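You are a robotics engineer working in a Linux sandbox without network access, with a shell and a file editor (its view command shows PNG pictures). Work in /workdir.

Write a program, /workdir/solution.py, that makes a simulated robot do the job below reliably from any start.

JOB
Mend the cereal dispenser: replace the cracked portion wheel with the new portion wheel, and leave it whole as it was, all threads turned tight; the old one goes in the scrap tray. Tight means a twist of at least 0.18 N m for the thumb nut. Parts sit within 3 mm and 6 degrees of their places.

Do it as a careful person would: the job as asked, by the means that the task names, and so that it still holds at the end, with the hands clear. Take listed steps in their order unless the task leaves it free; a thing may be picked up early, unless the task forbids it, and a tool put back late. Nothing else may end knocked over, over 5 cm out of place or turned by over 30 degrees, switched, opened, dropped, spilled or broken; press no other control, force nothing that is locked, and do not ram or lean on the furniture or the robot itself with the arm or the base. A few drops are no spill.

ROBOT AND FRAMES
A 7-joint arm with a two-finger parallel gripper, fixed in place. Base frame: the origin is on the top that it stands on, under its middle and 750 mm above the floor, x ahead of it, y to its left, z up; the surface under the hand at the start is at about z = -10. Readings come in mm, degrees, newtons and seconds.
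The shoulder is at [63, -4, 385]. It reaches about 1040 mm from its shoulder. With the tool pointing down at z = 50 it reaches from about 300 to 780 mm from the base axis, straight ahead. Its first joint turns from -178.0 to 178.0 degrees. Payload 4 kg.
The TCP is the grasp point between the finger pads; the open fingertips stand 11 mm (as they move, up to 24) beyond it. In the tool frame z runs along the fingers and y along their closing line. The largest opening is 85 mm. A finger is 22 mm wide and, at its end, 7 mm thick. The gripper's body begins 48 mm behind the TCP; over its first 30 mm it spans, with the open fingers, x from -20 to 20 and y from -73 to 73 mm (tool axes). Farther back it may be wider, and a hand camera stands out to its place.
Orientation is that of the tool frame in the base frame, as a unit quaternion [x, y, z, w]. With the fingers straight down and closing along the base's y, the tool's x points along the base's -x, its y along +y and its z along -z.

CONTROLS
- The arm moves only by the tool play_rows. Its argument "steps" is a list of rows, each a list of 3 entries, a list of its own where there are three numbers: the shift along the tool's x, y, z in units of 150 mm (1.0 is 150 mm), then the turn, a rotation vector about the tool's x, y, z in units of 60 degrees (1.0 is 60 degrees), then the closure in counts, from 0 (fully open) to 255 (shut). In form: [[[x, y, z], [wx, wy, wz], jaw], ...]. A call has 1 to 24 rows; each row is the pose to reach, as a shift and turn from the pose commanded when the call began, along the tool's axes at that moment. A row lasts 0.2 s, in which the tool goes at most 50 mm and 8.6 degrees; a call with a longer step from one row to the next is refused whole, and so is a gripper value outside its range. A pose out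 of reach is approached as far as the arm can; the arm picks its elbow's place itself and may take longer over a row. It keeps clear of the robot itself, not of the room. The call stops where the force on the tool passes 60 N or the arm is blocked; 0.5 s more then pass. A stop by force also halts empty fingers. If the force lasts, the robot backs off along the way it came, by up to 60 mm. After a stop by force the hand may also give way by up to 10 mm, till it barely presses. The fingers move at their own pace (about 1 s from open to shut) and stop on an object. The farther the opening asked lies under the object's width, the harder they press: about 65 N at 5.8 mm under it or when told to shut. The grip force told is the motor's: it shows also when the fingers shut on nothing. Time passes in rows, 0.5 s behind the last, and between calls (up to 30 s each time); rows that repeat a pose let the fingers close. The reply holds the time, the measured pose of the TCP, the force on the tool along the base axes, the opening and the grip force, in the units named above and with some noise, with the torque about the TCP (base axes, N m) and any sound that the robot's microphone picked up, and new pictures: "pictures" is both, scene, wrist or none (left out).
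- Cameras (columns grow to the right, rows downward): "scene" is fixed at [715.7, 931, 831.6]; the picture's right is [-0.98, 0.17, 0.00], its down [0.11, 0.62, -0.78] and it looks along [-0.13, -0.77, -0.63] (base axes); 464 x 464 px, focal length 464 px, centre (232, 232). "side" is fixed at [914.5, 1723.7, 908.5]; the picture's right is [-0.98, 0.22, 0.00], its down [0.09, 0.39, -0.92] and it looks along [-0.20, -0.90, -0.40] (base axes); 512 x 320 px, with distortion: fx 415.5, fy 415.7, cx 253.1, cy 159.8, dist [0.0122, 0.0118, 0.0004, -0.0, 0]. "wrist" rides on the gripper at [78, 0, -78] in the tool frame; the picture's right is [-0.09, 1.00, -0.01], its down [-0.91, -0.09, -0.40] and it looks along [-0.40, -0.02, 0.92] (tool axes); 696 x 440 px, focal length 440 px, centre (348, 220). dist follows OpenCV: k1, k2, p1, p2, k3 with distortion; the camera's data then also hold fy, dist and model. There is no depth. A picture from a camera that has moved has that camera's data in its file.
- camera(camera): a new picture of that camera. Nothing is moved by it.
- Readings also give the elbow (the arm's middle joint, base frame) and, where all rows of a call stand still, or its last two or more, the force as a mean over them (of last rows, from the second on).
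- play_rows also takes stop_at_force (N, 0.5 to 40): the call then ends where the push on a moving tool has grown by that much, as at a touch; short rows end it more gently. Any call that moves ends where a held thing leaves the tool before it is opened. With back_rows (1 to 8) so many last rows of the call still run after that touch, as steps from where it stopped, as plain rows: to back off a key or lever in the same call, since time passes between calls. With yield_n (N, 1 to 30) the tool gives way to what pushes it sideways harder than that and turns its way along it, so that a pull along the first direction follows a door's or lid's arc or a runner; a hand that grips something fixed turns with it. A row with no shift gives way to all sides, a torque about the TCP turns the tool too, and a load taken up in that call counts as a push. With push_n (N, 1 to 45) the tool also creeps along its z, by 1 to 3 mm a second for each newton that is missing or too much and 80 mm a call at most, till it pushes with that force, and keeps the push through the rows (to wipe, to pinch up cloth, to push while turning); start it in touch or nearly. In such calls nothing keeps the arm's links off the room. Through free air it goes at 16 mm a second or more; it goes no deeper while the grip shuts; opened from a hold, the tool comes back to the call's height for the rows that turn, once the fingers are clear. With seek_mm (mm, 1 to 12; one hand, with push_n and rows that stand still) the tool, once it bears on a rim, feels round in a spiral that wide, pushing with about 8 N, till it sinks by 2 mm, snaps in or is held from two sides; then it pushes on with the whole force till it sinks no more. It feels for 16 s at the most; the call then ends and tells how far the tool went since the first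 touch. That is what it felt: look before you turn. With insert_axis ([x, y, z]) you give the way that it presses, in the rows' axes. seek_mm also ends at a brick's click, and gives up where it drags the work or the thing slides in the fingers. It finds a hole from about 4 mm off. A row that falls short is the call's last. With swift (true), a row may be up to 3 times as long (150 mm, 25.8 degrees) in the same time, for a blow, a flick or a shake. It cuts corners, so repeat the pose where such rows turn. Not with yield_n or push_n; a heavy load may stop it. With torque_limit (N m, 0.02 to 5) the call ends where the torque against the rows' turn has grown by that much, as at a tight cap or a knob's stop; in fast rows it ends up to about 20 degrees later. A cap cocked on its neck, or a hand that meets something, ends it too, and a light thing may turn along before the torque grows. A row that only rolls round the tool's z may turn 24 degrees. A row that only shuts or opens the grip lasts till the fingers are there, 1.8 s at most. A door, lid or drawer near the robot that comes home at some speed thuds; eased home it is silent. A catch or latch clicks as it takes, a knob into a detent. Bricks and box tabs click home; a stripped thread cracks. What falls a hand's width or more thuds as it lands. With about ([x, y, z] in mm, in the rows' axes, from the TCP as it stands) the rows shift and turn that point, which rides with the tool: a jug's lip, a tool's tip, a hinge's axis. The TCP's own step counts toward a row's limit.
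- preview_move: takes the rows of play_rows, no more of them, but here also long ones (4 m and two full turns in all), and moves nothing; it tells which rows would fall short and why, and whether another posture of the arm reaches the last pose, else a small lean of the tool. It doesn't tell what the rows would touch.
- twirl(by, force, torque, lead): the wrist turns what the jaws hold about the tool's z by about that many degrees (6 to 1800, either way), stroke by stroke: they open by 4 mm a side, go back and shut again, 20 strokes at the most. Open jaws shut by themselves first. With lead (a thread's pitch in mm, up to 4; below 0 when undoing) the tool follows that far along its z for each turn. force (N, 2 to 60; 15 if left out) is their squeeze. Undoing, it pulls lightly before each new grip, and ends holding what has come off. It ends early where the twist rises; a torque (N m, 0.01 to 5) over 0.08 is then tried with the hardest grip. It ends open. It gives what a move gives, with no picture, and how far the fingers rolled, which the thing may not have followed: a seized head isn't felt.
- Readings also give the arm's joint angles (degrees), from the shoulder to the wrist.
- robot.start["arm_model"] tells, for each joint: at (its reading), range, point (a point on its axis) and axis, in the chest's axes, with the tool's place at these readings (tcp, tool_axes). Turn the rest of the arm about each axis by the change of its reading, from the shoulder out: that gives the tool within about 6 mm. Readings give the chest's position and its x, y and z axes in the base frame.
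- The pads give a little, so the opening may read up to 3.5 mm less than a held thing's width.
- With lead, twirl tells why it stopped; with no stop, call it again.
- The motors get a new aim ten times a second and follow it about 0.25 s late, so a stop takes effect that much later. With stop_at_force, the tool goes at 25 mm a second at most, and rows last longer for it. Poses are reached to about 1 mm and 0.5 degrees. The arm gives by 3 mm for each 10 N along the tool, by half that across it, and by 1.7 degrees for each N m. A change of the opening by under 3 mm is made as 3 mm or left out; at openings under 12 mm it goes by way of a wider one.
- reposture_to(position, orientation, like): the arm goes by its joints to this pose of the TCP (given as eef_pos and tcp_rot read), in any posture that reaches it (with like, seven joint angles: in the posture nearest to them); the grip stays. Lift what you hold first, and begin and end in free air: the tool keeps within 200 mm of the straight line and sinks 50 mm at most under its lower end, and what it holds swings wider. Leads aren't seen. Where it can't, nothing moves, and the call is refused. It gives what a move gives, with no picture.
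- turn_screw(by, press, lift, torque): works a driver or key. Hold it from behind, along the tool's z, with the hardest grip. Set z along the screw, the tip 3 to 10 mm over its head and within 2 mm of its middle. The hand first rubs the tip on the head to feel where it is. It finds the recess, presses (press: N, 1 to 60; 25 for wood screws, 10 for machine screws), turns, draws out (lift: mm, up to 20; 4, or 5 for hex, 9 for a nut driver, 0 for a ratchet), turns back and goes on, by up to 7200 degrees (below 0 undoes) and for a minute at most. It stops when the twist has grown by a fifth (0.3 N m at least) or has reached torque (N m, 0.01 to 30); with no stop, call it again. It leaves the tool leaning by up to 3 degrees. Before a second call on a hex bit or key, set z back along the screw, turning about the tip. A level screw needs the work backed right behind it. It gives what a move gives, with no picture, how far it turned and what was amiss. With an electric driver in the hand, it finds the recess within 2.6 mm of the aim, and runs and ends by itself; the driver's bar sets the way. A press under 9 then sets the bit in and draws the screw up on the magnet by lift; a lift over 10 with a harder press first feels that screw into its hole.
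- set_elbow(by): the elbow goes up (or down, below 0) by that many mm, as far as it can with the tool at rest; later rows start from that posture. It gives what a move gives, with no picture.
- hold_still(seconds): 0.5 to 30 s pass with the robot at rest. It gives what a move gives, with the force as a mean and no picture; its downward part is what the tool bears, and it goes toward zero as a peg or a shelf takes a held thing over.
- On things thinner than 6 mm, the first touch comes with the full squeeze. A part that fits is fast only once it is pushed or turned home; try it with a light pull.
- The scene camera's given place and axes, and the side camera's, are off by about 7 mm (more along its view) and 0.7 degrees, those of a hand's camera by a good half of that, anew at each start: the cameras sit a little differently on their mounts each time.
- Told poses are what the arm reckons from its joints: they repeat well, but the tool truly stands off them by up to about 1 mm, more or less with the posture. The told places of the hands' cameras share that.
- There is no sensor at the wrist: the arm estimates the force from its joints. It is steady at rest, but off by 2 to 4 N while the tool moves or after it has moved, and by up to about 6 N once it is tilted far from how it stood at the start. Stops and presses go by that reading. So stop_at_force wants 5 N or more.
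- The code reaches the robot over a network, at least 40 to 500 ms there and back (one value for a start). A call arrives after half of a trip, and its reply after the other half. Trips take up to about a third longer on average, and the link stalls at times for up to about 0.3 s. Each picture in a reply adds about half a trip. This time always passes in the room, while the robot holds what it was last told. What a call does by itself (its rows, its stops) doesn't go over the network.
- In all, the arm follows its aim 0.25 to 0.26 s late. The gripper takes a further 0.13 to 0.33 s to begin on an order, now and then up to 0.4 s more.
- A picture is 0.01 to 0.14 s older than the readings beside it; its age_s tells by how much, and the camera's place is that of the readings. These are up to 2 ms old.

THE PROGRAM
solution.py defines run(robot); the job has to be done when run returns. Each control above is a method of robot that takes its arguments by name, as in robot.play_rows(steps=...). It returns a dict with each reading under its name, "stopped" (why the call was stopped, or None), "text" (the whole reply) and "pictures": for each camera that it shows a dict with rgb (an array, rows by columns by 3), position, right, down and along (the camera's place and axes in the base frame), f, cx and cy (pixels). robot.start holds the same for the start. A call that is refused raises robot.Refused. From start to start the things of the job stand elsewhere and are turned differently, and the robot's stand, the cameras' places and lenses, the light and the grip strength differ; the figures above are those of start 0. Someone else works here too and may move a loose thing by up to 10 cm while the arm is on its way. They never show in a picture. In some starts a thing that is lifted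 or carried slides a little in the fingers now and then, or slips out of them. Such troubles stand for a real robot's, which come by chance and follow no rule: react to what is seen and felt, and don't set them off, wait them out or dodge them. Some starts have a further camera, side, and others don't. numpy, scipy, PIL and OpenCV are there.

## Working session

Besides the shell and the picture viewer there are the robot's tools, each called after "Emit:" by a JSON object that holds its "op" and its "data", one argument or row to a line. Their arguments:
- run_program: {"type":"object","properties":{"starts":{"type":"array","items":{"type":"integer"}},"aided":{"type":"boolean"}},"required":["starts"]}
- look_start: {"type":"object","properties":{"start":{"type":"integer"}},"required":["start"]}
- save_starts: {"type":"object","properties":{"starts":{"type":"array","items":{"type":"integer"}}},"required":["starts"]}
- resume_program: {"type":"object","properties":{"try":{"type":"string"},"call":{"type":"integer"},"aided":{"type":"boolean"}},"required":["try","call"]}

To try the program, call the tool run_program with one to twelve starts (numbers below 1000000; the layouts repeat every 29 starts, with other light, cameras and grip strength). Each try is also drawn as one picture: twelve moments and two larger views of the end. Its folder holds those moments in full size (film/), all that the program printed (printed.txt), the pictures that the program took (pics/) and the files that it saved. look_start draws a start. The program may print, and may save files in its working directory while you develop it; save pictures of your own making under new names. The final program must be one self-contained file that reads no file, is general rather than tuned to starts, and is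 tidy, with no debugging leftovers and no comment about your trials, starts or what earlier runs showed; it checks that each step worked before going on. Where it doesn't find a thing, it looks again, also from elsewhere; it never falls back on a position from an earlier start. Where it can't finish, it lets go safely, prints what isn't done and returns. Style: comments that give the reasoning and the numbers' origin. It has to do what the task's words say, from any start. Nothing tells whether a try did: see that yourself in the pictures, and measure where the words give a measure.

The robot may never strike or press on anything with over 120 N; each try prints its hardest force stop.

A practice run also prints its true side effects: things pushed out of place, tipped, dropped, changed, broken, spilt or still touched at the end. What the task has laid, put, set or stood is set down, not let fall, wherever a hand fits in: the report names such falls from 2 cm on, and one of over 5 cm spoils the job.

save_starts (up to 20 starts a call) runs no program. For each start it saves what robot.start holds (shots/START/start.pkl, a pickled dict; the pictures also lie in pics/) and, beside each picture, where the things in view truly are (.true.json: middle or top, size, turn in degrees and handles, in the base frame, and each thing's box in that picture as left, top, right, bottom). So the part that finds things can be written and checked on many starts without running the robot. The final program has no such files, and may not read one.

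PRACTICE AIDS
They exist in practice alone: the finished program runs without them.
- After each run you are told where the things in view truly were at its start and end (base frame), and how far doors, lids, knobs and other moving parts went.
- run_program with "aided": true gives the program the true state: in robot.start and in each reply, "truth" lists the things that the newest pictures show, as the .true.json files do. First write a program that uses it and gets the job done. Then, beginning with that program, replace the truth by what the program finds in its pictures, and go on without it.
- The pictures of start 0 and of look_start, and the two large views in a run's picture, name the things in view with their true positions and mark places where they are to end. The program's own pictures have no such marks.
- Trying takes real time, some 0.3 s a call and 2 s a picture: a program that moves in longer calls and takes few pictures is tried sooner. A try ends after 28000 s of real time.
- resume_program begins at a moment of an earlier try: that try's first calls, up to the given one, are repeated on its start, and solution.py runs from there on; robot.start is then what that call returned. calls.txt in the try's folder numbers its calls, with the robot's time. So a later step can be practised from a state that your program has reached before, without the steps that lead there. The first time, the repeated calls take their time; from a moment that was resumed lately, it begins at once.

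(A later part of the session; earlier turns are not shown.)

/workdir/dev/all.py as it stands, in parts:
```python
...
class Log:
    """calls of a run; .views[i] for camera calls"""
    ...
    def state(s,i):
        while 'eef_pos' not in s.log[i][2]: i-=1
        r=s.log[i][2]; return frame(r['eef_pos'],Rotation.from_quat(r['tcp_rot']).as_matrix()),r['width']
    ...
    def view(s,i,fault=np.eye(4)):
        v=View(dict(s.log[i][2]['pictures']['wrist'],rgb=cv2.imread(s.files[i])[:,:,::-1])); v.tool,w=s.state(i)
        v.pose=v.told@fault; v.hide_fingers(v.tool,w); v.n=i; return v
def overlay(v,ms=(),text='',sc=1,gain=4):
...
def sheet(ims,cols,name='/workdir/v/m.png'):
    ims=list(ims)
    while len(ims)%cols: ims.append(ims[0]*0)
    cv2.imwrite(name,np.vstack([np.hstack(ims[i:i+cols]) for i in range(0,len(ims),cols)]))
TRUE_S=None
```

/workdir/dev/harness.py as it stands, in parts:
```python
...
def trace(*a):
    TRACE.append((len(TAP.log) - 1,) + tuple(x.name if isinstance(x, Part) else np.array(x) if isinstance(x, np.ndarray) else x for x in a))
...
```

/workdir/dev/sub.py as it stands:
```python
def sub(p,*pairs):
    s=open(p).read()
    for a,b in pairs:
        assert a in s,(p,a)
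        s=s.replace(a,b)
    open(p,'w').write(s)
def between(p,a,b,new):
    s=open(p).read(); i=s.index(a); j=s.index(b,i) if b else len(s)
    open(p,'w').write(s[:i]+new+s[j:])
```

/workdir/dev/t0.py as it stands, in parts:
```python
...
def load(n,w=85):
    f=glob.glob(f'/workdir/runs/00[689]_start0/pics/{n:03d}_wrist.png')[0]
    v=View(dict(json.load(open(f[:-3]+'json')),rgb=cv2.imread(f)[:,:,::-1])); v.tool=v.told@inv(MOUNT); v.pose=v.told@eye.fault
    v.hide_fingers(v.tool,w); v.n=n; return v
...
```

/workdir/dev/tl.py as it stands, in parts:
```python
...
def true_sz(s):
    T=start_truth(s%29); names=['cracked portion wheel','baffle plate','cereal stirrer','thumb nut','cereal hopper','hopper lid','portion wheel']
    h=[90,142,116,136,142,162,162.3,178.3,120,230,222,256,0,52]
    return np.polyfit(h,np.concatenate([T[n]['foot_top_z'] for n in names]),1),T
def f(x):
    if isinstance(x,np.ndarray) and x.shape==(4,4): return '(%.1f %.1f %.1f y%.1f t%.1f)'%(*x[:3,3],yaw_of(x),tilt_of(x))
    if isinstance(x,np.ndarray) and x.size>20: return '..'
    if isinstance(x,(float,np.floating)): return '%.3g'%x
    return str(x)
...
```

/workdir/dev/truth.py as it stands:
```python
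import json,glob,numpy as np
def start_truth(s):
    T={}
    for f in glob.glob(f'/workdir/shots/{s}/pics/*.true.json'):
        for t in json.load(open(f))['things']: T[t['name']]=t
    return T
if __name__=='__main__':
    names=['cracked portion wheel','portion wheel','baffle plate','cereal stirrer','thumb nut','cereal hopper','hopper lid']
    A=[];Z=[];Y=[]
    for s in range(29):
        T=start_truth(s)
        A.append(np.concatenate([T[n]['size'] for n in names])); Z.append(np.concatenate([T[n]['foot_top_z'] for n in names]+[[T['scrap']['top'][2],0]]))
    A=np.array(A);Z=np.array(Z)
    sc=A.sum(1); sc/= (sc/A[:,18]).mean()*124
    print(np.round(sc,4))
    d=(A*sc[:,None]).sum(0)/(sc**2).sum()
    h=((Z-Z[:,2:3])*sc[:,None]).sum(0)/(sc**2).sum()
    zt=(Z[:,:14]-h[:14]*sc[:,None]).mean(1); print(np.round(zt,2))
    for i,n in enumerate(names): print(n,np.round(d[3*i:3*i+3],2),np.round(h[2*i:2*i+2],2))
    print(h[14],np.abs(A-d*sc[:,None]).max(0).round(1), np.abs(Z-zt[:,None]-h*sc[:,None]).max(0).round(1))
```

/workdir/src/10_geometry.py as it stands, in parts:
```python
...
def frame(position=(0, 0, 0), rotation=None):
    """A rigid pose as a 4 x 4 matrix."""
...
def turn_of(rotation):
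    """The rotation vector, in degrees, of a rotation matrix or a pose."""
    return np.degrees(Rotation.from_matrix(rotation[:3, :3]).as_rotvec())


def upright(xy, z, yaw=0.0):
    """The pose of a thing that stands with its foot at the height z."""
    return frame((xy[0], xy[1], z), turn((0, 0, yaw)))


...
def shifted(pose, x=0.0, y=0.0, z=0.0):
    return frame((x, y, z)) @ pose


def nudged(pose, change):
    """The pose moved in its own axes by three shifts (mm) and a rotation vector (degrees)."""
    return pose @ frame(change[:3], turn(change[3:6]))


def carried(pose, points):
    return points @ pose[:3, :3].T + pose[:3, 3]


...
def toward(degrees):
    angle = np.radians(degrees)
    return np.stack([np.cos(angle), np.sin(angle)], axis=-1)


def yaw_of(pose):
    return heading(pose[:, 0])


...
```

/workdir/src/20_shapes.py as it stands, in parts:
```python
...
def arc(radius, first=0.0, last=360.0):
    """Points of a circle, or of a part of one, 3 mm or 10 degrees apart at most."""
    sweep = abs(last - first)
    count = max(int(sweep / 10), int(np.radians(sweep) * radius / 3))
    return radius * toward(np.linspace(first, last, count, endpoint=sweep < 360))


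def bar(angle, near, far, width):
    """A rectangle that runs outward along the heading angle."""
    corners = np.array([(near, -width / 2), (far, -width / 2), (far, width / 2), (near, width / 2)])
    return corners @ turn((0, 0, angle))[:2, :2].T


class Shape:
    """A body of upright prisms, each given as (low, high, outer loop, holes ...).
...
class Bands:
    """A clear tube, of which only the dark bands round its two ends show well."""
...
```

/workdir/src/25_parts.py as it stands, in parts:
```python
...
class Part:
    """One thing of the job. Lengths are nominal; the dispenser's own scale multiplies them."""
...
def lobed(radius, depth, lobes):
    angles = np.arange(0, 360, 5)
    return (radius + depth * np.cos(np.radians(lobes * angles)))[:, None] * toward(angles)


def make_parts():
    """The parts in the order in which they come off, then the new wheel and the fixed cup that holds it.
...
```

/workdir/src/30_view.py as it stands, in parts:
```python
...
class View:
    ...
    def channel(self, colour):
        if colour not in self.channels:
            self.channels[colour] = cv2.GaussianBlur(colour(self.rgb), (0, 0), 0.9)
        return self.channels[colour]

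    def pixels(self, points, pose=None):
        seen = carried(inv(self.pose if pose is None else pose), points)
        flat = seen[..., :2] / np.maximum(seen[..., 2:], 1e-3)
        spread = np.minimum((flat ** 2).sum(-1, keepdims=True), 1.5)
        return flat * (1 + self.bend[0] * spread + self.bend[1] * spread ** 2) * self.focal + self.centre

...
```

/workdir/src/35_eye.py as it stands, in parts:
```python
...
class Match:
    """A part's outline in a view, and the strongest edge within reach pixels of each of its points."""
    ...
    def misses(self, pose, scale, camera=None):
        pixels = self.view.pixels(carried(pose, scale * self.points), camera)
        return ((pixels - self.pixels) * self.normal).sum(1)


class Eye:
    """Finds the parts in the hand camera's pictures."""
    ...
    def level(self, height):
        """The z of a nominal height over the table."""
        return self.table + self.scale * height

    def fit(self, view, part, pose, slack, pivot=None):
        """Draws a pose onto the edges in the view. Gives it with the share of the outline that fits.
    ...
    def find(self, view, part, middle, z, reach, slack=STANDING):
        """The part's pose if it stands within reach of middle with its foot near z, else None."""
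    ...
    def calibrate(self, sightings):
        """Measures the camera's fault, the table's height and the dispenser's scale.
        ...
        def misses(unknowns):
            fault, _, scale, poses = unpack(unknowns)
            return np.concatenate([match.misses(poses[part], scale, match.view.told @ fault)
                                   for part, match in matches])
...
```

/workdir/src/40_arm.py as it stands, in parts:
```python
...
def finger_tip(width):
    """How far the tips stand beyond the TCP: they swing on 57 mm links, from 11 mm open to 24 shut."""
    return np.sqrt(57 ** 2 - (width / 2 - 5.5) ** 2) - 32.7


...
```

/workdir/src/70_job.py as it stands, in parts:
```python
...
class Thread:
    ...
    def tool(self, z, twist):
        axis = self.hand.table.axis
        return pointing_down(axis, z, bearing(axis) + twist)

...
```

```bash
cd /workdir && python3 dev/tl.py 017_start33 -t | grep -v -E "walk|pull|stroke|tighten" | cut -c1-150; python3 dev/tl.py 017_start33 232 285 | cut -c1-150;  python3 dev/tl.py 017_start36 28 42 | cut -c1-150
```

```text
017_start33 [ 0.99 -4.6 ]
    3 guess [660 340] (642.8 319.2 212.9 y0.0 t0.0) 0.988
    11 calibrate [0.96 0.91 0.83 0.94 0.78]
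    17 centre [651.58 314.39] 0.996 -6.21 (1.2 6.1 -1.3 y0.1 t0.6)
    17 survey (503.4 259.0 -6.2 y-1.2 t0.0) [551.39 -55.46] ..
    22 gripped lid (651.7 314.2 215.0 y-0.0 t0.0)
    25 down lid (465.6 460.2 -5.8 y20.3 t0.3) -6.21
    34 gripped hopper (651.6 314.4 113.4 y0.0 t0.0)
    37 down hopper (364.8 331.0 -5.8 y-19.9 t0.1) -6.21
    49 calibrate [0.88 0.9  0.75 0.61 0.77 0.87 0.79 0.64 0.7 ]
    49 centre [650.41 314.87] 0.996 -5.15 (0.7 5.0 -2.7 y-0.2 t0.8)
    49 yaws thumb nut [46.18  2.7  31.39  0.6 ]
    49 yaws stirrer [105.84 106.12]
    103 down thumb nut (430.2 139.8 -4.0 y129.6 t0.1) -5.15
112 PIC 140_ TRUE cracked port 651 314 foot 85 y-135 t0
    112 gripped stirrer (650.7 314.3 136.3 y-14.0 t0.0)
    115 down stirrer (546.1 130.1 -4.8 y80.0 t0.3) -5.15
124 PIC 154_ TRUE baffle plate 656 309 foot 111 y-135 t0
    124 gripped baffle plate (650.3 315.2 110.4 y-134.3 t0.0)
    127 down baffle plate (295.8 154.9 -5.0 y-120.3 t0.2) -5.15
    142 calibrate [0.73 0.88 0.64 0.53 0.72 0.87 0.78 0.68 0.77 0.93 0.82 0.5  0.88]
    142 centre [651.39 314.62] 0.998 -5.18 (1.1 5.5 -4.3 y-0.1 t0.7)
    142 yaws cracked wheel [46.49 46.49 46.5  46.54]
    147 gripped cracked wheel (651.4 314.6 84.7 y-13.5 t0.0)
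    150 down cracked wheel (552.2 -50.7 -0.9 y-80.1 t0.1) -0.176
    161 gripped new wheel (503.3 258.2 -5.1 y-1.2 t0.0)
    164 hold new wheel (651.0 315.1 187.2 y-13.5 t0.2) (651.3 315.1 188.4 y-13.7 t0.3) 0.996
    166 offer new wheel 0 1.18 (651.3 315.3 85.8 y-13.7 t0.1)
    171 seated new wheel (651.4 314.6 84.7 y-13.5 t0.0) (650.6 314.4 85.4 y-17.2 t0.1) 0.825
178 PIC 214_ TRUE baffle plate 302 151 foot -5 y-121 t0
    178 gripped baffle plate (295.6 155.7 -4.8 y-121.0 t0.0)
    181 hold baffle plate (651.2 314.9 156.4 y-134.2 t0.1) (650.9 314.6 157.4 y-134.1 t0.9) 0.934
    183 offer baffle plate 0 0.946 (652.4 315.2 111.6 y-134.7 t0.0)
    188 seated baffle plate (651.4 314.6 110.6 y-134.3 t0.0) (652.7 315.1 111.5 y-134.8 t0.1) 0.835
    194 gripped stirrer (545.8 129.9 -5.1 y79.8 t0.0)
    197 hold stirrer (651.0 314.6 188.1 y-13.8 t0.1) (652.1 314.9 190.6 y-13.4 t0.1) 0.95
    199 offer stirrer 0 1.9 (652.5 314.9 138.5 y-14.2 t0.1)
    204 seated stirrer (651.4 314.6 136.6 y-14.0 t0.0) (652.7 315.3 138.7 y-17.7 t0.2) 0.895
    210 gripped thumb nut (431.1 139.8 -5.2 y129.4 t0.0)
    214 hold thumb nut (651.6 314.7 188.4 y-122.3 t0.3) (655.8 313.3 183.7 y-123.1 t2.4) 0.75
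    217 offer thumb nut 0 5.19 (651.8 315.1 162.0 y-122.1 t0.3)
222 PIC 261_ TRUE thumb nut 647 317 foot 192 y-78 t3
    222 hold thumb nut (648.7 320.3 188.2 y-32.3 t3.5) (648.6 319.9 189.2 y-32.9 t4.6) 0.981
    226 offer thumb nut 1 6.17 (650.8 314.7 163.0 y-122.0 t0.2)
    234 offer thumb nut 2 6.36 (652.3 314.7 163.2 y-122.1 t0.3)
    307 trouble the thumb nut does not get tight
    310 down thumb nut (514.1 120.2 -9.3 y80.0 t0.2) -5.18
    349 trouble the arm did not arrive: out of reach
    352 trouble the arm did not arrive: out of reach
    355 trouble the arm did not arrive: out of reach
    358 trouble the arm did not arrive: out of reach
017_start33 [ 0.99 -4.6 ]
232 t495 14 647.6 316.9 203.3 tw136 w 31.7 g72 F-0 1 0 Tz -0.06  thumb nut 649 316 foot 176 y-168 t4
233 t497 5 stop_a=7.0 646.5 316.7 192.5 tw136 w 31.7 g72 F1 1 2 Tz 0.05 row 5: the force on the tool  thumb nut 648 316 foot 166 y-168 t4
234 t498 3 stop_a=7.0 646.6 316.4 192.5 tw136 w 31.7 g73 F1 1 2 Tz 0.02 row 3: the force on the tool  thumb nut 648 316 foot 165 y-168 t4
    234 offer thumb nut 2 6.36 (652.3 314.7 163.2 y-122.1 t0.3)
235 t500 2 646.4 316.3 192.5 tw136 w 31.7 g73 F0 0 3 Tz 0.02 
236 t505 12 646.8 316.2 192.5 tw-134 w 31.7 g73 F0 0 3 Tz 0.01  thumb nut 648 316 foot 165 y-78 t4
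237 t506 2 stop_a=8 645.9 315.7 195.9 tw-134 w 31.7 g73 F-1 0 -1 Tz 0.1  thumb nut 647 316 foot 169 y-78 t4
    237 pull 3.4 [-0.7, 0.1, -0.8]
238 t507 1 646.3 316.3 196.5 tw-134 w 41.9 g0 F-0 0 -0 Tz 0.0  cereal stirr 645 308 foot 137 y-138 t0 thumb nut 636 321 foot 142 y-109 t94
239 t512 12 647.0 315.9 196.5 tw137 w 41.9 g0 F-2 -1 -0 Tz 0.06  cereal stirr 645 306 foot 137 y-128 t0 thumb nut 615 307 foot 115 y-106 t180
240 t513 2 650.6 315.4 191.5 tw136 w 41.9 g0 F-1 1 1 Tz 0.09 
241 t514 1 650.6 315.1 191.4 tw136 w 29.1 g0 F-1 1 2 Tz 0.1 
242 t519 12 torque=0.5 650.5 315.6 190.6 tw-134 w 29.1 g0 F-1 -1 -1 Tz 0.05 
    242 stroke True 540 [0.21, -0.17, 0.05] [-1.3, -0.6, -0.9] 29.1
243 t520 1 650.4 315.5 190.2 tw-134 w 41.9 g0 F-1 -1 -1 Tz 0.02 
244 t525 12 650.8 314.6 189.9 tw136 w 41.9 g0 F-1 0 2 Tz 0.05 
245 t526 2 651.3 314.5 191.3 tw136 w 41.9 g0 F-2 1 1 Tz 0.07 
246 t528 1 651.2 314.5 191.0 tw136 w 29.1 g0 F-2 1 1 Tz 0.07 
247 t533 12 torque=0.5 651.7 314.8 190.5 tw-135 w 29.1 g0 F-1 0 0 Tz 0.04 
    247 stroke True 811 [0.1, -0.26, 0.04] [-1.2, 0.0, 0.0] 29.1
248 t534 1 651.6 314.8 190.3 tw-135 w 41.9 g0 F-1 -0 0 Tz 0.03 
249 t539 12 651.7 314.8 190.6 tw136 w 41.9 g0 F-0 -0 -1 Tz 0.12 
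250 t540 2 650.8 315.0 189.1 tw135 w 41.9 g0 F-1 -1 -1 Tz 0.0 
251 t541 1 650.9 314.9 189.3 tw135 w 29.1 g0 F-1 -1 -1 Tz 0.0 
252 t546 12 torque=0.5 651.1 315.0 188.0 tw-135 w 29.1 g0 F-0 0 1 Tz 0.06 
    252 stroke True 1.08e+03 [-0.05, -0.18, 0.06] [-0.5, 0.5, 0.8] 29.1
253 t548 1 650.5 314.9 189.1 tw-135 w 41.9 g0 F-1 0 0 Tz 0.07 
254 t553 12 651.0 315.2 188.0 tw135 w 41.9 g0 F-1 0 -0 Tz -0.02 
255 t554 2 651.6 313.8 188.9 tw135 w 41.9 g0 F-1 -0 0 Tz 0.04 
256 t555 1 651.6 313.8 189.0 tw135 w 29.1 g0 F-1 -0 0 Tz 0.03 
257 t560 12 torque=0.5 651.5 314.0 187.5 tw-135 w 29.1 g0 F-0 1 1 Tz 0.1 
    257 stroke True 1.35e+03 [-0.08, -0.05, 0.1] [-0.3, 0.9, 0.7] 29.1
258 t562 1 651.6 314.3 188.5 tw-135 w 41.9 g0 F0 0 -0 Tz -0.1 
259 t567 12 652.0 313.6 188.8 tw135 w 41.9 g0 F-2 1 1 Tz -0.09 
260 t568 2 651.4 315.4 187.7 tw135 w 41.9 g0 F-2 0 2 Tz 0.01 
261 t569 1 651.0 315.8 187.2 tw135 w 29.1 g0 F-2 -0 2 Tz 0.06 
262 t574 12 torque=0.5 651.2 315.2 186.8 tw-135 w 29.1 g0 F-0 0 0 Tz -0.01 
    262 stroke True 1.62e+03 [0.1, -0.02, -0.01] [-0.5, 0.0, 0.1] 29.1
263 t575 1 651.0 315.2 186.2 tw-135 w 41.9 g0 F-0 -0 0 Tz -0.01 
264 t580 12 651.2 315.1 186.7 tw135 w 41.9 g0 F-1 -0 0 Tz 0.03 
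265 t581 2 651.0 315.3 186.7 tw135 w 41.9 g0 F-1 -0 0 Tz 0.05 
266 t583 1 651.0 315.3 186.7 tw135 w 29.1 g0 F-1 -1 1 Tz 0.05 
267 t588 12 torque=0.5 650.9 314.6 186.1 tw-135 w 29.1 g0 F-0 -1 -0 Tz 0.01 
    267 stroke True 1.89e+03 [0.16, -0.23, 0.01] [-0.3, -0.9, -0.5] 29.1
268 t589 1 650.6 314.8 185.7 tw-135 w 41.9 g0 F-0 -1 -0 Tz 0.05 
269 t594 12 650.7 315.1 185.2 tw135 w 41.9 g0 F-1 -1 1 Tz -0.03 
270 t595 2 651.6 314.5 186.4 tw134 w 41.9 g0 F-0 -0 1 Tz 0.04 
271 t597 1 651.6 314.4 186.6 tw134 w 29.1 g0 F-0 -1 1 Tz 0.08 
272 t602 12 torque=0.5 651.6 314.4 185.5 tw-136 w 29.1 g0 F-1 0 1 Tz 0.11 
    272 stroke True 2.16e+03 [0.01, -0.09, 0.11] [-0.7, 0.2, 0.7] 29.1
273 t603 1 651.8 314.1 185.3 tw-135 w 41.9 g0 F-1 0 0 Tz 0.04 
274 t608 12 651.3 313.9 184.9 tw135 w 41.9 g0 F-1 -0 -1 Tz 0.15 
275 t609 2 651.6 315.3 186.0 tw134 w 41.9 g0 F-1 -0 -0 Tz 0.01 
276 t610 1 651.5 315.2 185.8 tw134 w 29.1 g0 F-1 -0 -0 Tz 0.0 
277 t615 12 torque=0.5 651.7 315.0 184.3 tw-136 w 29.1 g0 F-1 1 1 Tz 0.08 
    277 stroke True 2.43e+03 [-0.16, -0.2, 0.08] [-1.4, 1.0, 1.4] 29.1
278 t617 1 651.6 314.6 184.7 tw-136 w 41.9 g0 F-2 1 0 Tz -0.05 
279 t622 12 652.1 314.8 185.1 tw134 w 41.9 g0 F-2 0 -0 Tz 0.01 
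280 t623 2 651.3 315.3 184.8 tw133 w 41.9 g0 F-1 0 0 Tz -0.07 
281 t624 1 651.3 315.3 183.6 tw133 w 29.1 g0 F-2 0 1 Tz -0.06 
282 t629 12 torque=0.5 651.2 314.5 182.6 tw-137 w 29.1 g0 F-2 0 -0 Tz 0.12 
    282 stroke True 2.7e+03 [0.0, -0.28, 0.12] [-2.3, 0.4, -0.2] 29.1
283 t630 1 651.2 314.6 183.2 tw-137 w 41.9 g0 F-3 0 -1 Tz 0.06 
284 t635 12 651.4 314.8 182.9 tw134 w 41.9 g0 F-2 0 -0 Tz 0.0 
285 t636 2 651.5 314.7 184.6 tw133 w 41.9 g0 F-2 -0 -1 Tz 0.0 
017_start36 [ 1.01 -5.88]
28 t50 1 466.4 159.7 36.2 tw-1 w 49.0 g0 F0 -1 -1 Tz 0.13 
29 t52 4 466.2 159.7 90.1 tw-1 w 49.0 g0 F2 -2 -1 Tz 0.15 
30 t55 13 320.1 259.0 289.3 tw0 w 25.9 g0 F4 -0 -2 Tz 0.03 
31 t56 3 319.5 259.5 254.0 tw0 w 25.9 g0 F1 -1 -2 Tz 0.24 
32 t58 7 stop_a=7.0 319.7 260.1 223.7 tw-0 w 25.9 g0 F1 0 1 Tz 0.28 
33 t60 1 319.8 260.1 223.9 tw-0 w 5.0 g60 F1 0 1 Tz 0.29 
34 PIC 043_ 
    34 gripped hopper (275.2 304.4 113.4 y-0.0 t0.0)
35 t61 4 stop_a=25 319.5 259.7 238.8 tw0 w 5.0 g37 F0 -2 -3 Tz -0.04  baffle plate 272 311 foot 111 y30 t0
36 t65 16 272.3 508.8 162.8 tw-2 w 5.0 g60 F5 -0 -3 Tz 0.14  baffle plate 271 310 foot 111 y30 t0 cereal hoppe 217 535 foot 39 y50 t1
37 t68 15 stop_a=7.0 272.5 508.6 117.4 tw-2 w 5.0 g60 F1 -0 1 Tz 0.31 row 13: the force on the tool cereal hoppe 216 534 foot -6 y50 t0
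38 t70 5 stop_a=7.0 271.8 508.4 116.7 tw-2 w 5.0 g60 F1 -1 0 Tz 0.28 row 3: the force on the tool  cereal hoppe 216 535 foot -6 y50 t0
    38 trouble something is in the way of the hopper
39 t75 22 694.1 241.6 329.1 tw74 w 5.0 g60 F2 -0 -1 Tz 0.05  cereal hoppe 632 236 foot 206 y80 t0
40 t76 6 692.0 241.1 161.8 tw74 w 5.0 g60 F2 1 -2 Tz -0.05  cereal hoppe 630 235 foot 39 y80 t0
41 t80 15 stop_a=7.0 693.6 240.6 116.6 tw74 w 5.0 g61 F1 -1 1 Tz 0.25 row 14: the force on the tool cereal hoppe 632 235 foot -6 y80 t0
42 t81 5 stop_a=7.0 693.0 240.3 116.6 tw74 w 5.0 g60 F2 -1 -0 Tz 0.22 row 4: the force on the tool  cereal hoppe 631 235 foot -6 y80 t0
```

```bash
cd /workdir && cat > /tmp/c.py <<'E'
__name__='x'
exec(open('/workdir/dev/tl.py').read())
ims=[]; P={p.name:p for p in make_parts()}
for d in ('017_start33','017_start34','017_start35'):
    L=Log(d); TR=pickle.load(open(L.d+'/trace.pkl','rb')); (S,Z),T=true_sz(L.start)
    c=[t for t in TR if t[1]=='centre'][-1]; print(S,Z,*map(f,c),T['hopper lid']['centre'])
    g=[t for t in TR if t[1]=='gripped' and t[2]=='thumb nut'][0]; h=[t for t in TR if t[1]=='hold' and t[2]=='thumb nut'][0]
    for i,pose in ((g[0]-4,g[3]),(g[0],g[3]),(h[0],h[3]),(h[0],h[4])):
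        v=L.view(i,c[5]); u=v.pixels(carried(pose,S*np.array([0,0,8.])))
        v.rgb0=v.rgb; v.channel(dark); v.rgb=np.clip(v.rgb*2.2,0,255)
        im=overlay(v,[(P['thumb nut'],pose,c[3])] if pose is h[4] else [],'',2.2)
        for p in v.pixels(carried(pose,c[3]*P['thumb nut'].shape.points[::6])): cv2.circle(im,tuple(np.int32((p+.5)*2.2)),1,(0,255,255),-1)
        ims.append(cv2.getRectSubPix(im,(400,400),tuple(map(float,u*2.2))))
sheet(ims,4)
E
python3 /tmp/c.py
```

```text
0.9949154105487019 -4.599078116294386 142 centre [651.39 314.62] 0.998 -5.18 (1.1 5.5 -4.3 y-0.1 t0.7) [652.0, 315.0, 233.0]
0.9364952580156714 -0.7174553750197437 166 centre [330.67 250.69] 0.941 -0.946 (-4.1 0.4 -5.2 y0.1 t0.1) [332.0, 251.0, 223.0]
1.0355983147345704 -1.0073410697040912 146 centre [422.96 342.82] 1.03 -0.0537 (-1.4 -2.7 -14.3 y0.0 t0.4) [423.0, 343.0, 246.0]
```

View /workdir/v/m.png

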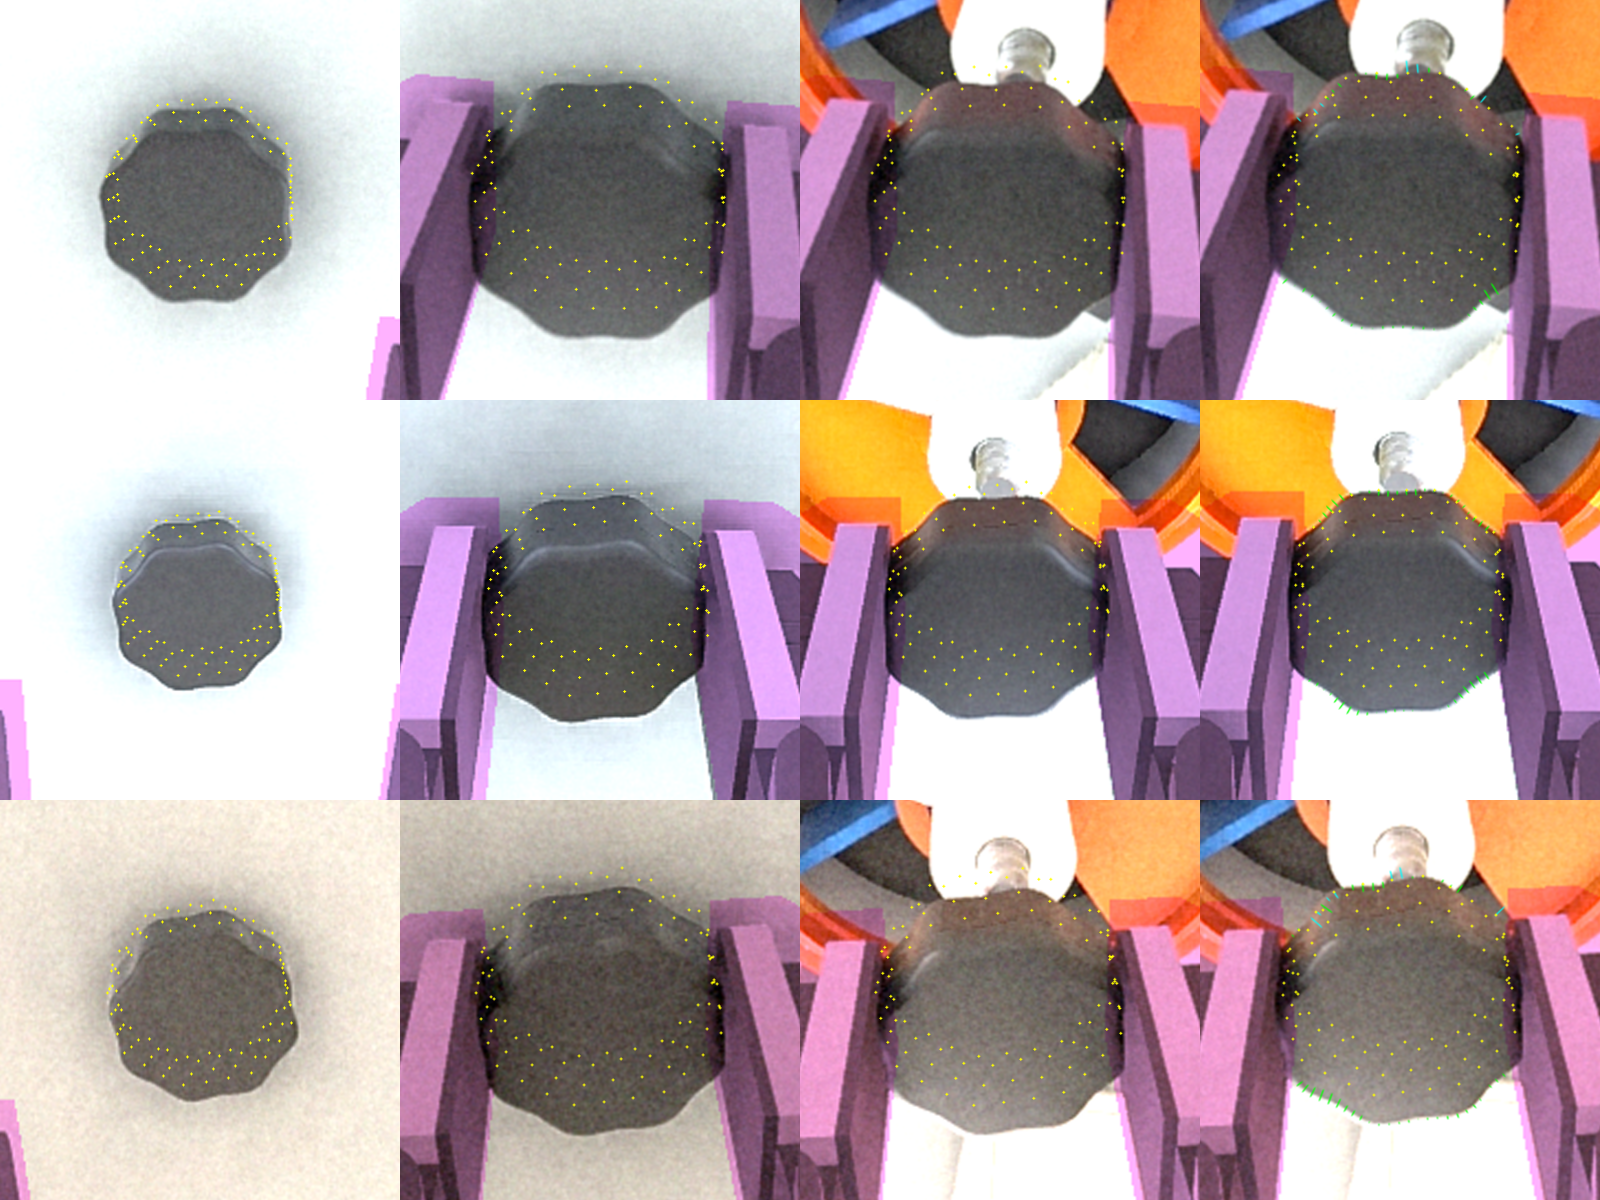

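```bash
cd /workdir && cat > dev/bundle.py <<'E'
__name__='x'
exec(open('/workdir/dev/tl.py').read())
from scipy.spatial import cKDTree
def cupshape(ro,ri,lo,h,near,far,y0,y1,ph):
    return Shape((lo,h,arc(ro),arc(ri)),*[(lo,ph,bar(90,near,far,y1-y0)+(side*(y0+y1)/2,0)) for side in(-1,1)])
def nutshape(r,d,d2,lo,hi):
    a=np.arange(0,360,5); return Shape((lo,hi,(r+d*np.cos(np.radians(8*a))+d2*np.cos(np.radians(16*a)))[:,None]*toward(a)))
MAKE={
'lid':(lambda r,lo,hi,m,top:Shape((lo,hi,arc(r)),(12,top,arc(13)),mark=m),dict(r=65.6,lo=9.5,hi=11.7,m=13,top=34)),
'wheel':(lambda hr,lo,hi,far,w,m,top:Shape((0,top,arc(hr)),*[(lo,hi,bar(a,10,far,w)) for a in range(0,360,60)],mark=m),dict(hr=12.2,lo=.7,hi=23.9,far=53.8,w=4.1,m=4.45,top=52)),
'baffle plate':(lambda r,ri,ro,w0,br,far,tw,h,lo,t,m,top:Shape((lo,t,arc(r),np.r_[arc(ri,w0,180-w0),arc(br,180-w0,w0)]),(lo,t,bar(90,60,far,tw)),(lo,h,arc(ro),arc(ri)),(lo,top,arc(br)),mark=m),dict(r=67,ri=53.4,ro=59,w0=30.1,br=19.2,far=84.1,tw=15.3,h=11.8,lo=0,t=3.9,m=13.4,top=20)),
'stirrer':(lambda hr,lo,hi,far,w,m,foot,top:Shape((foot,top,arc(hr)),*[(lo,hi,bar(a,10,far,w)) for a in (0,120,240)],mark=m),dict(hr=12.1,lo=1.7,hi=6.2,far=43.6,w=4.1,m=4.5,foot=0,top=20)),
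'thumb nut':(nutshape,dict(r=16,d=.55,d2=0,lo=3,hi=16)),
'cup':(cupshape,dict(ro=63.5,ri=57,lo=0,h=25.5,near=71,far=84.8,y0=9.4,y1=16,ph=42))}
key=lambda n:'wheel' if 'wheel' in n else n
P={p.name:p for p in make_parts()}
X=[];M=[];SD=[]
def var(v,sd,mean=None):
    i=len(X); v=list(np.atleast_1d(v)); X.extend(v); M.extend(v if mean is None else np.atleast_1d(mean)); SD.extend(np.broadcast_to(sd,len(v))); return list(range(i,len(X)))
SH={k:var(list(v[1].values()),1.5) for k,v in MAKE.items()}
OBS=[];RUNS=[]
for d in sorted(sum([glob.glob('/workdir/runs/'+a+'*') for a in sys.argv[1:]],[])):
    L=Log(d.split('/')[-1]); TR=pickle.load(open(L.d+'/trace.pkl','rb')); (S,Z),T=true_sz(L.start)
    cs=[t for t in TR if t[1]=='centre']
    if len(cs)<3: continue
    c=cs[1]; F=var(np.r_[c[5][:3,3],turn_of(c[5])],(4,4,9,.5,.5,.5),np.zeros(6)); ZT=var(Z,.6); AX=var(c[2],5); RUNS.append((L.start,F,ZT,Z,AX,T))
    def add(n,i,xy,yaw,seat): 
        if i not in V: V[i]=(L.view(i),var(np.zeros(3),.3))
        OBS.append((P[n],V[i][0],S,seat,F+ZT+V[i][1]+xy+yaw+SH[key(n)]))
    V={}
    for w,ns in (('lid',['lid']),('baffle plate',['baffle plate','thumb nut','stirrer']),('cup',['cup','cracked wheel'])):
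        for n in ns:
            xy=AX if n in('cup','thumb nut','lid') else var(c[2],2); yaw=var(T['hopper lid']['yaw'],.4 if n!='cracked wheel' else 3)
            for t in TR:
                if t[1]=='walk' and t[2]==w: add(n,t[0],xy,yaw,P[n].seat)
    for t in TR:
        if t[1]=='gripped' and t[3][2,3]<30 and t[2]!='hopper':
            for i in (max(j for j in L.idx if j<t[0]),t[0]): add(t[2],i,var(t[3][:2,3],2),var(yaw_of(t[3]),3),0)
X,M,SD=map(np.array,(X,M,SD)); print(len(X),len(OBS))
def allpts(s): return np.vstack([s.points,s.mark[0]])
for reach in (8,6,4,3,3,3):
    J={}
    for k,(mk,par) in MAKE.items():
        s=mk(*X[SH[k]]); p0=allpts(s); ds=[]
        for e in np.eye(len(par)):
            for h in (1e-5,-1e-5):
                p=allpts(mk(*(X[SH[k]]+h*e)))
                if p.shape==p0.shape: ds.append((p-p0)/h); break
        J[k]=(s,cKDTree(p0),np.array(ds))
    H=np.diag(1/SD**2); g=(X-M)/SD**2; sup={}
    for part,v,S,seat,ix in OBS:
        part.shape,tree,D=J[key(part.name)]; x0=X[ix]
        def un(x): return shifted(v.told@nudged(np.eye(4),x[:6]),*x[7:10]),upright(x[10:12],x[6]+S*seat,x[12])
        v.pose,pose=un(x0); m=Match(v,part,pose,S,reach); sup.setdefault(part.name,[]).append(m.support)
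        if len(m.points)<10: continue
        D=D[:,tree.query(m.points)[1]]; p0=m.points
        def res(x):
            cam,pose=un(x); m.points=p0+np.tensordot(x[13:]-x0[13:],D,1); return m.misses(pose,S,cam)
        r=res(x0); A=np.array([res(x0+1e-3*e)-r for e in np.eye(len(ix))])/1e-3; W=A/(1+(r/(reach/3))**2)**2/1.5**2
        H[np.ix_(ix,ix)]+=W@A.T; g[ix]+=W@r
    X-=np.linalg.solve(H,g); print({k:round(float(np.mean(v)),2) for k,v in sup.items()})
sd=np.sqrt(np.diag(inv(H)))
for k,(mk,par) in MAKE.items(): print(k,*['%s=%.2f(%.2f)'%(n,X[i],sd[i]) for n,i in zip(par,SH[k])])
for s,F,ZT,Z,AX,T in RUNS: print(s,X[F],X[ZT]-Z,X[AX]-T['hopper lid']['centre'][:2])
pickle.dump({s:(nudged(np.eye(4),X[F]),X[ZT][0],X[AX]) for s,F,ZT,Z,AX,T in RUNS},open('/workdir/dev/bundle.pkl','wb'))
E
time python3 dev/bundle.py 016 017
```

```text
589 192
{'lid': 0.47, 'baffle plate': 0.72, 'thumb nut': 0.5, 'stirrer': 0.44, 'cup': 0.55, 'cracked wheel': 0.59, 'new wheel': 0.73}
{'lid': 0.84, 'baffle plate': 0.81, 'thumb nut': 0.85, 'stirrer': 0.62, 'cup': 0.85, 'cracked wheel': 0.8, 'new wheel': 0.97}
{'lid': 0.86, 'baffle plate': 0.83, 'thumb nut': 0.9, 'stirrer': 0.63, 'cup': 0.9, 'cracked wheel': 0.83, 'new wheel': 0.98}
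{'lid': 0.86, 'baffle plate': 0.83, 'thumb nut': 0.9, 'stirrer': 0.63, 'cup': 0.89, 'cracked wheel': 0.85, 'new wheel': 0.99}
{'lid': 0.86, 'baffle plate': 0.83, 'thumb nut': 0.9, 'stirrer': 0.63, 'cup': 0.88, 'cracked wheel': 0.85, 'new wheel': 0.99}
{'lid': 0.86, 'baffle plate': 0.83, 'thumb nut': 0.89, 'stirrer': 0.63, 'cup': 0.87, 'cracked wheel': 0.85, 'new wheel': 0.99}
lid r=65.89(0.11) lo=7.25(0.25) hi=11.07(0.21) m=13.05(0.04) top=31.99(0.20)
wheel hr=12.13(0.03) lo=0.63(0.15) hi=23.85(0.15) far=53.61(0.09) w=3.89(0.03) m=4.58(0.03) top=52.22(0.17)
baffle plate r=66.59(0.10) ri=53.20(0.09) ro=62.28(0.20) w0=30.07(0.07) br=19.20(0.05) far=83.97(0.14) tw=15.00(0.12) h=9.23(0.26) lo=0.46(0.19) t=4.20(0.19) m=13.39(0.04) top=20.09(0.20)
stirrer hr=12.16(0.04) lo=1.87(0.20) hi=6.42(0.21) far=43.84(0.10) w=3.92(0.06) m=4.52(0.04) foot=0.19(0.22) top=20.12(0.21)
thumb nut r=15.72(0.04) d=0.57(0.03) d2=0.01(0.03) lo=3.69(0.21) hi=15.01(0.21)
cup ro=62.68(0.10) ri=56.46(0.09) lo=0.11(0.15) h=26.09(0.15) near=70.19(0.12) far=83.95(0.14) y0=9.32(0.04) y1=15.89(0.04) ph=35.88(0.18)
29 [-1.1   1.61  0.67 -0.17 -0.02 -0.18] [0.08] [-0.94  0.11]
30 [-0.65 -3.54 -5.57 -0.04  0.26 -0.27] [0.43] [ 0.1  -0.76]
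31 [-0.57 -4.25 -6.59  0.14 -0.1  -0.28] [-0.22] [ 0.52 -0.1 ]
32 [-4.39 -1.58 -5.1  -0.25 -0.35  0.04] [-0.09] [-0.78 -0.21]
33 [ 1.08  6.17 -2.47 -0.56  0.06  0.24] [0.01] [-0.22 -0.48]
34 [-3.52  0.73 -2.83  0.13  0.01 -0.2 ] [0.34] [-1.04 -0.  ]
35 [ -1.62  -3.28 -12.95   0.2   -0.13   0.18] [0.27] [-0.01 -0.07]
real	0m13.387s
user	0m12.528s
sys	0m1.063s
```

```bash
cd /workdir && python3 - <<'E'
exec(open('dev/sub.py').read())
between('src/25_parts.py','    wheel = Shape(',None,'''    wheel = Shape((0, 52.2, arc(12.1)), *[(0.6, 23.9, bar(angle, 10, 53.6, 3.9)) for angle in range(0, 360, 60)],
                  mark=4.6)
    window = np.r_[arc(53.2, 30, 150), arc(19.2, 150, 30)]
    baffle = Shape((0.5, 4.2, arc(66.6), window), (0.5, 4.2, bar(90, 60, 84, 15)), (0.5, 9.2, arc(62.3), arc(53.2)),
                   (0.5, 20.1, arc(19.2)), mark=13.4)
    stirrer = Shape((0.2, 20.1, arc(12.15)), *[(1.9, 6.4, bar(angle, 10, 43.8, 3.9)) for angle in (0, 120, 240)],
                    mark=4.5)
    cup = Shape((0, 26.1, arc(62.7), arc(56.5)), *[(0, 35.9, bar(90, 70.2, 84, 6.6) + (x, 0)) for x in (-12.6, 12.6)])
    return [
        Part("lid", Shape((7.3, 11.1, arc(65.9)), (12, 32, arc(13)), mark=13), dark, 0, 222, 8, 26, 15),
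        Part("hopper", Bands(64, 110, 5), dark, 0, 120, 9, 4, 30, 62),
        Part("thumb nut", Shape((3.7, 15, lobed(15.7, 0.57, 8))), dark, 45, 162.3, 11, 32, 12),
        Part("stirrer", stirrer, white, 120, 142, 31, 24, 10),
        Part("baffle plate", baffle, red, 360, 116, 26, 38, 12),
        Part("cracked wheel", wheel, yellow, 60, 90, 83, 24, 20),
        Part("new wheel", wheel, blue, 60, 90, 83, 24, 20),
        Part("cup", cup, white, 360, 90),
    ]
''')
E
cat > dev/t_on.py <<'E'
__name__='x'
exec(open('/workdir/dev/tl.py').read())
P={p.name:p for p in make_parts()}; B=pickle.load(open('/workdir/dev/bundle.pkl','rb')); ims=[]; E={}
for d in sorted(sum([glob.glob('/workdir/runs/'+a+'*') for a in sys.argv[1:]],[])):
    L=Log(d.split('/')[-1]); TR=pickle.load(open(L.d+'/trace.pkl','rb')); (S,Z),T=true_sz(L.start)
    if L.start not in B: continue
    F,Z,AX=B[L.start]; eye=Eye(); sg=[]; out=[]
    for n in ('lid','baffle plate','cup'):
        for t in TR:
            if t[1] in('walk','guess') and (t[2]==n if t[1]=='walk' else n=='lid'):
                v=L.view(t[0],eye.fault)
                p=eye.fit(v,P[n],upright(ax,eye.level(90),yw),Eye.STANDING/2)[0] if n=='cup' else eye.find(v,P[n],AX,eye.level(P[n].seat),60,Eye.ROUGH)
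                if p is not None: sg.append((P[n],v,p))
        p=eye.calibrate(sg)[P[n]]; ax=p[:2,3]; yw=yaw_of(p)
        out.append('%s s%.1f%% z%.1f f%s'%(np.round(ax-AX,1),100*(eye.scale-S),eye.table-Z,np.round((eye.fault-F)[:3,3],1)))
    print(L.start,*out,sep=' | ')
    for t in TR:
        if t[1]=='gripped':
            v=L.view(t[0],eye.fault); part=P[t[2]]; w=L.state(t[0])[1]
            if t[3][2,3]<30:
                p0=eye.find(L.view(max(j for j in L.idx if j<t[0]),eye.fault),part,t[3][:2,3],eye.table,30)
                if p0 is None: print('miss',t[2],eye.last); continue
            else: p0=upright(ax,eye.level(part.seat),yaw_of(t[3]))
            h=inv(v.tool)@p0; y=h[1,3]; h[1,3]=np.sign(h[1,3])*part.wall*eye.scale
            p,q=eye.fit(v,part,v.tool@h,Eye.HELD,v.tool@frame((0,0,finger_tip(w)-part.depth/2)))
            h2=inv(v.tool)@p; E.setdefault(t[2],[]).append(np.r_[(h2-h)[:3,3],turn_of(h2@inv(h)),q,(y-h[1,3])*(np.sign(y) if part.wall else 1)])
            if L.start==33: ims.append(overlay(v,[(part,p,eye.scale)],t[2],.75))
for k,v in E.items(): print(k,len(v),np.mean(v,0),np.std(v,0))
sheet(ims,3)
E
sed -i 's/^TRUE_S=None/TRUE_S=None\ndef trace(*a): pass/' dev/all.py; python3 dev/t_on.py 016 017
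```

```text
29 | [-0.1 -0.1] s-0.7% z1.0 f[ 0.3 -0.2  1.9] | [-0.3 -0.3] s-0.4% z0.4 f[ 0.1 -0.2  1. ] | [-0.1  0. ] s-0.3% z0.4 f[ 0.4 -0.3  0.7]
30 | [ 0.  -0.3] s-0.4% z1.0 f[0.7 0.7 0.6] | [-0.2  0.1] s-0.1% z0.3 f[0.3 0.7 0.1] | [0.1 0.1] s-0.0% z0.4 f[ 0.2  0.9 -0.5]
31 | [ 0.1 -0.1] s-0.8% z1.6 f[0.6 0.  2.3] | [-1. -1.] s0.2% z-0.5 f[ 0.6  0.1 -0.1] | [ 0.1 -0.1] s0.2% z-0.4 f[ 0.5  0.1 -0.4]
32 | [-0.1  0. ] s-0.7% z1.6 f[-0.4  0.3  1.8] | [-1.2 -0.7] s-0.2% z0.3 f[-0.4  0.   0.6] | [ 0.1 -0. ] s-0.2% z0.1 f[-0.2 -0.2  0.3]
33 | [-0.1 -0.1] s-0.4% z1.1 f[-0.2 -0.4  0.5] | [-1.3  0.4] s-0.1% z0.0 f[-0.5 -0.3  0.3] | [-0.1  0.2] s-0.2% z0.2 f[-0.2 -0.   0.3]
34 | [0.  0.4] s0.0% z0.3 f[-0.8 -1.  -0.4] | [ 0.3 -0.5] s0.3% z-0.9 f[-0.7 -0.7 -0.3] | [-0.3 -0.1] s0.2% z-0.2 f[-0.5  0.1 -0.3]
35 | [-0.   0.1] s-1.0% z2.0 f[0.  0.4 2. ] | [-0.8  0.5] s-0.2% z0.3 f[0.  0.3 0.2] | [ 0.1 -0.1] s-0.2% z0.4 f[0.3 0.6 0.2]
lid 3 [ 0.07 -0.01 -0.23  0.03  0.44  0.    0.87  0.22] [0.03 0.34 0.04 0.1  0.52 0.   0.02 0.46]
hopper 4 [-0.19 -0.08  0.16 -0.05  0.02  0.    0.7  -0.31] [1.01 0.37 0.4  0.1  0.02 0.   0.11 0.45]
stirrer 6 [ 0.05 -0.29 -0.22 -0.04  0.09 -0.26  0.92 -0.32] [0.12 0.2  0.18 0.05 0.21 0.55 0.05 0.49]
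baffle plate 6 [-0.37  0.01  0.16  0.01  0.77  0.18  0.8   0.4 ] [0.31 0.36 0.11 0.11 0.1  0.39 0.03 0.56]
cracked wheel 3 [ 0.08 -0.37 -0.4   0.05 -0.13 -0.23  0.81 -0.19] [0.09 0.21 0.1  0.06 0.06 0.46 0.02 0.23]
new wheel 3 [-0.29 -0.11 -0.35 -0.01 -0.34  0.08  1.    0.02] [0.41 0.24 0.25 0.1  0.08 0.07 0.   0.45]
thumb nut 3 [ 0.14 -0.11 -0.16  0.   -0.23  0.88  0.95  0.  ] [0.08 0.25 0.21 0.02 0.68 0.37 0.01 0.49]
```

```bash
cd /workdir && python3 dev/tl.py 017_start34 30 56 | cut -c1-200; python3 - <<'E'
import pickle,glob
for d in sorted(glob.glob('/workdir/runs/01[67]*')):
    L=pickle.load(open(d+'/log.pkl','rb'))
    g=[(i,r['grasp_force'],r['width']) for i,(n,kw,r) in enumerate(L) if n=='play_rows' and kw['steps'][0][2]==255]
    import numpy as np
    m=np.median([x[1] for x in g]); print(d[-11:],m,[x for x in g if x[1]<m*.9])
L=pickle.load(open('/workdir/runs/017_start34/log.pkl','rb')); print(L[36][2]['text']);
E
```

```text
017_start34 [ 0.94 -0.72]
30 t57 3 330.8 251.4 268.4 tw2 w 47.2 g0 F1 -2 -1 Tz 0.06 
31 t59 5 stop_a=7.0 330.7 251.1 249.6 tw2 w 47.2 g0 F-0 -3 1 Tz 0.08 
32 t61 1 330.6 251.3 249.5 tw2 w 24.0 g51 F-0 -1 -0 Tz 0.03  hopper lid 331 252 foot 207 y11 t0
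33 PIC 041_ TRUE cereal hoppe 331 251 foot 112 y11 t0
    33 gripped lid (330.6 251.6 206.9 y-0.0 t0.0)
34 t62 4 stop_a=25 331.1 251.3 263.7 tw2 w 24.0 g51 F-0 -1 -2 Tz 0.0  hopper lid 332 252 foot 222 y11 t0
35 t66 14 459.1 59.4 100.5 tw-3 w 24.0 g51 F-1 -3 -2 Tz 0.01  hopper lid 460 60 foot 58 y-29 t0
36 t70 15 stop_a=7.0 459.7 58.9 41.8 tw-3 w 24.0 g51 F-1 -3 0 Tz 0.04 row 15: the force on the tool hopper lid 460 60 foot -1 y-29 t0
    36 down lid (459.9 59.3 -0.8 y-40.1 t0.2) -2.49
37 t71 1 460.1 60.0 41.7 tw-3 w 24.0 g0 F-1 -3 2 Tz -0.01  hopper lid 461 61 foot -1 y-29 t0
38 t73 1 460.1 60.0 41.6 tw-3 w 26.9 g0 F-1 -3 2 Tz -0.01 
39 t74 1 460.1 60.0 41.6 tw-3 w 46.7 g0 F-1 -3 1 Tz 0.01 
40 t76 4 459.9 60.0 96.4 tw-3 w 46.7 g0 F-1 -0 -1 Tz -0.05 
41 t79 13 360.0 200.3 278.7 tw-4 w 25.9 g0 F0 -2 -2 Tz -0.03 
42 t80 3 359.8 200.7 243.8 tw-4 w 25.9 g0 F-1 -1 -1 Tz -0.02 
43 t82 7 stop_a=7.0 360.4 201.1 213.9 tw-4 w 25.9 g0 F-1 -3 -0 Tz 0.14 
44 t84 1 360.2 201.1 213.5 tw-4 w 4.8 g48 F-1 -2 -0 Tz 0.15  baffle plate 331 259 foot 108 y11 t0 cereal hoppe 332 251 foot 112 y11 t0
45 PIC 057_ 
    45 gripped hopper (330.7 251.7 110.7 y-0.0 t0.0)
46 t86 4 stop_a=25 360.3 201.1 229.7 tw-4 w 4.8 g48 F-1 -1 -0 Tz -0.04  baffle plate 330 259 foot 108 y11 t0 cereal hoppe 332 251 foot 127 y11 t0
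47 t90 15 414.0 442.1 158.9 tw-2 w 4.8 g48 F-0 -0 -2 Tz 0.03  cereal hoppe 370 479 foot 57 y31 t0
48 t91 14 stop_a=7.0 415.2 443.0 144.5 tw-2 w 0.0 g41 F0 -2 -2 Tz 0.06 row 4: the held thing left th cereal hoppe 371 453 foot -1 y31 t0
    48 trouble the hopper is not between the fingers
49 t92 1 415.3 443.3 144.4 tw-2 w 9.9 g0 F0 -1 -1 Tz 0.06 
50 t94 5 414.8 442.7 205.0 tw-2 w 9.9 g0 F0 -2 -1 Tz -0.11 
51 t96 6 415.2 442.8 164.8 tw-1 w 25.9 g0 F-1 0 -1 Tz 0.02 
52 PIC 066_ 
53 t99 6 413.8 416.0 166.3 tw1 w 25.9 g0 F-1 -2 2 Tz -0.1 
54 PIC 068_ 
55 t100 3 414.6 415.9 131.7 tw1 w 25.9 g0 F-1 -1 0 Tz -0.02 
56 t102 7 stop_a=7.0 413.6 415.6 100.9 tw1 w 25.9 g0 F-1 1 -1 Tz 0.1 
016_start29 78.7 []
016_start30 97.6 []
016_start31 66.7 []
016_start32 51.7 []
017_start33 72.6 []
017_start34 50.8 [(48, 40.8, 0.0)]
017_start35 63.3 []
017_start36 60.0 [(35, 36.9, 5.0)]
time: 69.8
eef_pos: [459.7, 58.9, 41.8]
tcp_rot: [0.999, 0.044, -0.001, -0.004]
force: [-1.1, -2.8, 0.4]
torque: [0.44, -0.03, 0.04]
width: 24.0
grasp_force: 50.8
joint angles: [17.7, 50.6, 14.1, 115.3, -37.8, 18.8, 32.7]
elbow: [372.0, 94.0, 650.9]
joints allow a turn about the tool's z of: [240.0, -240.0]
chest position: [0.1, -0.1, 385.0]
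chest axes: [[1.0, 0.0, 0.0], [0.0, 1.0, 0.0], [0.0, 0.0, 1.0]]
stopped in row 15: the force on the tool changed by as much as was asked; the commanded pose now lies on the row's line, as far along as the tool got
```

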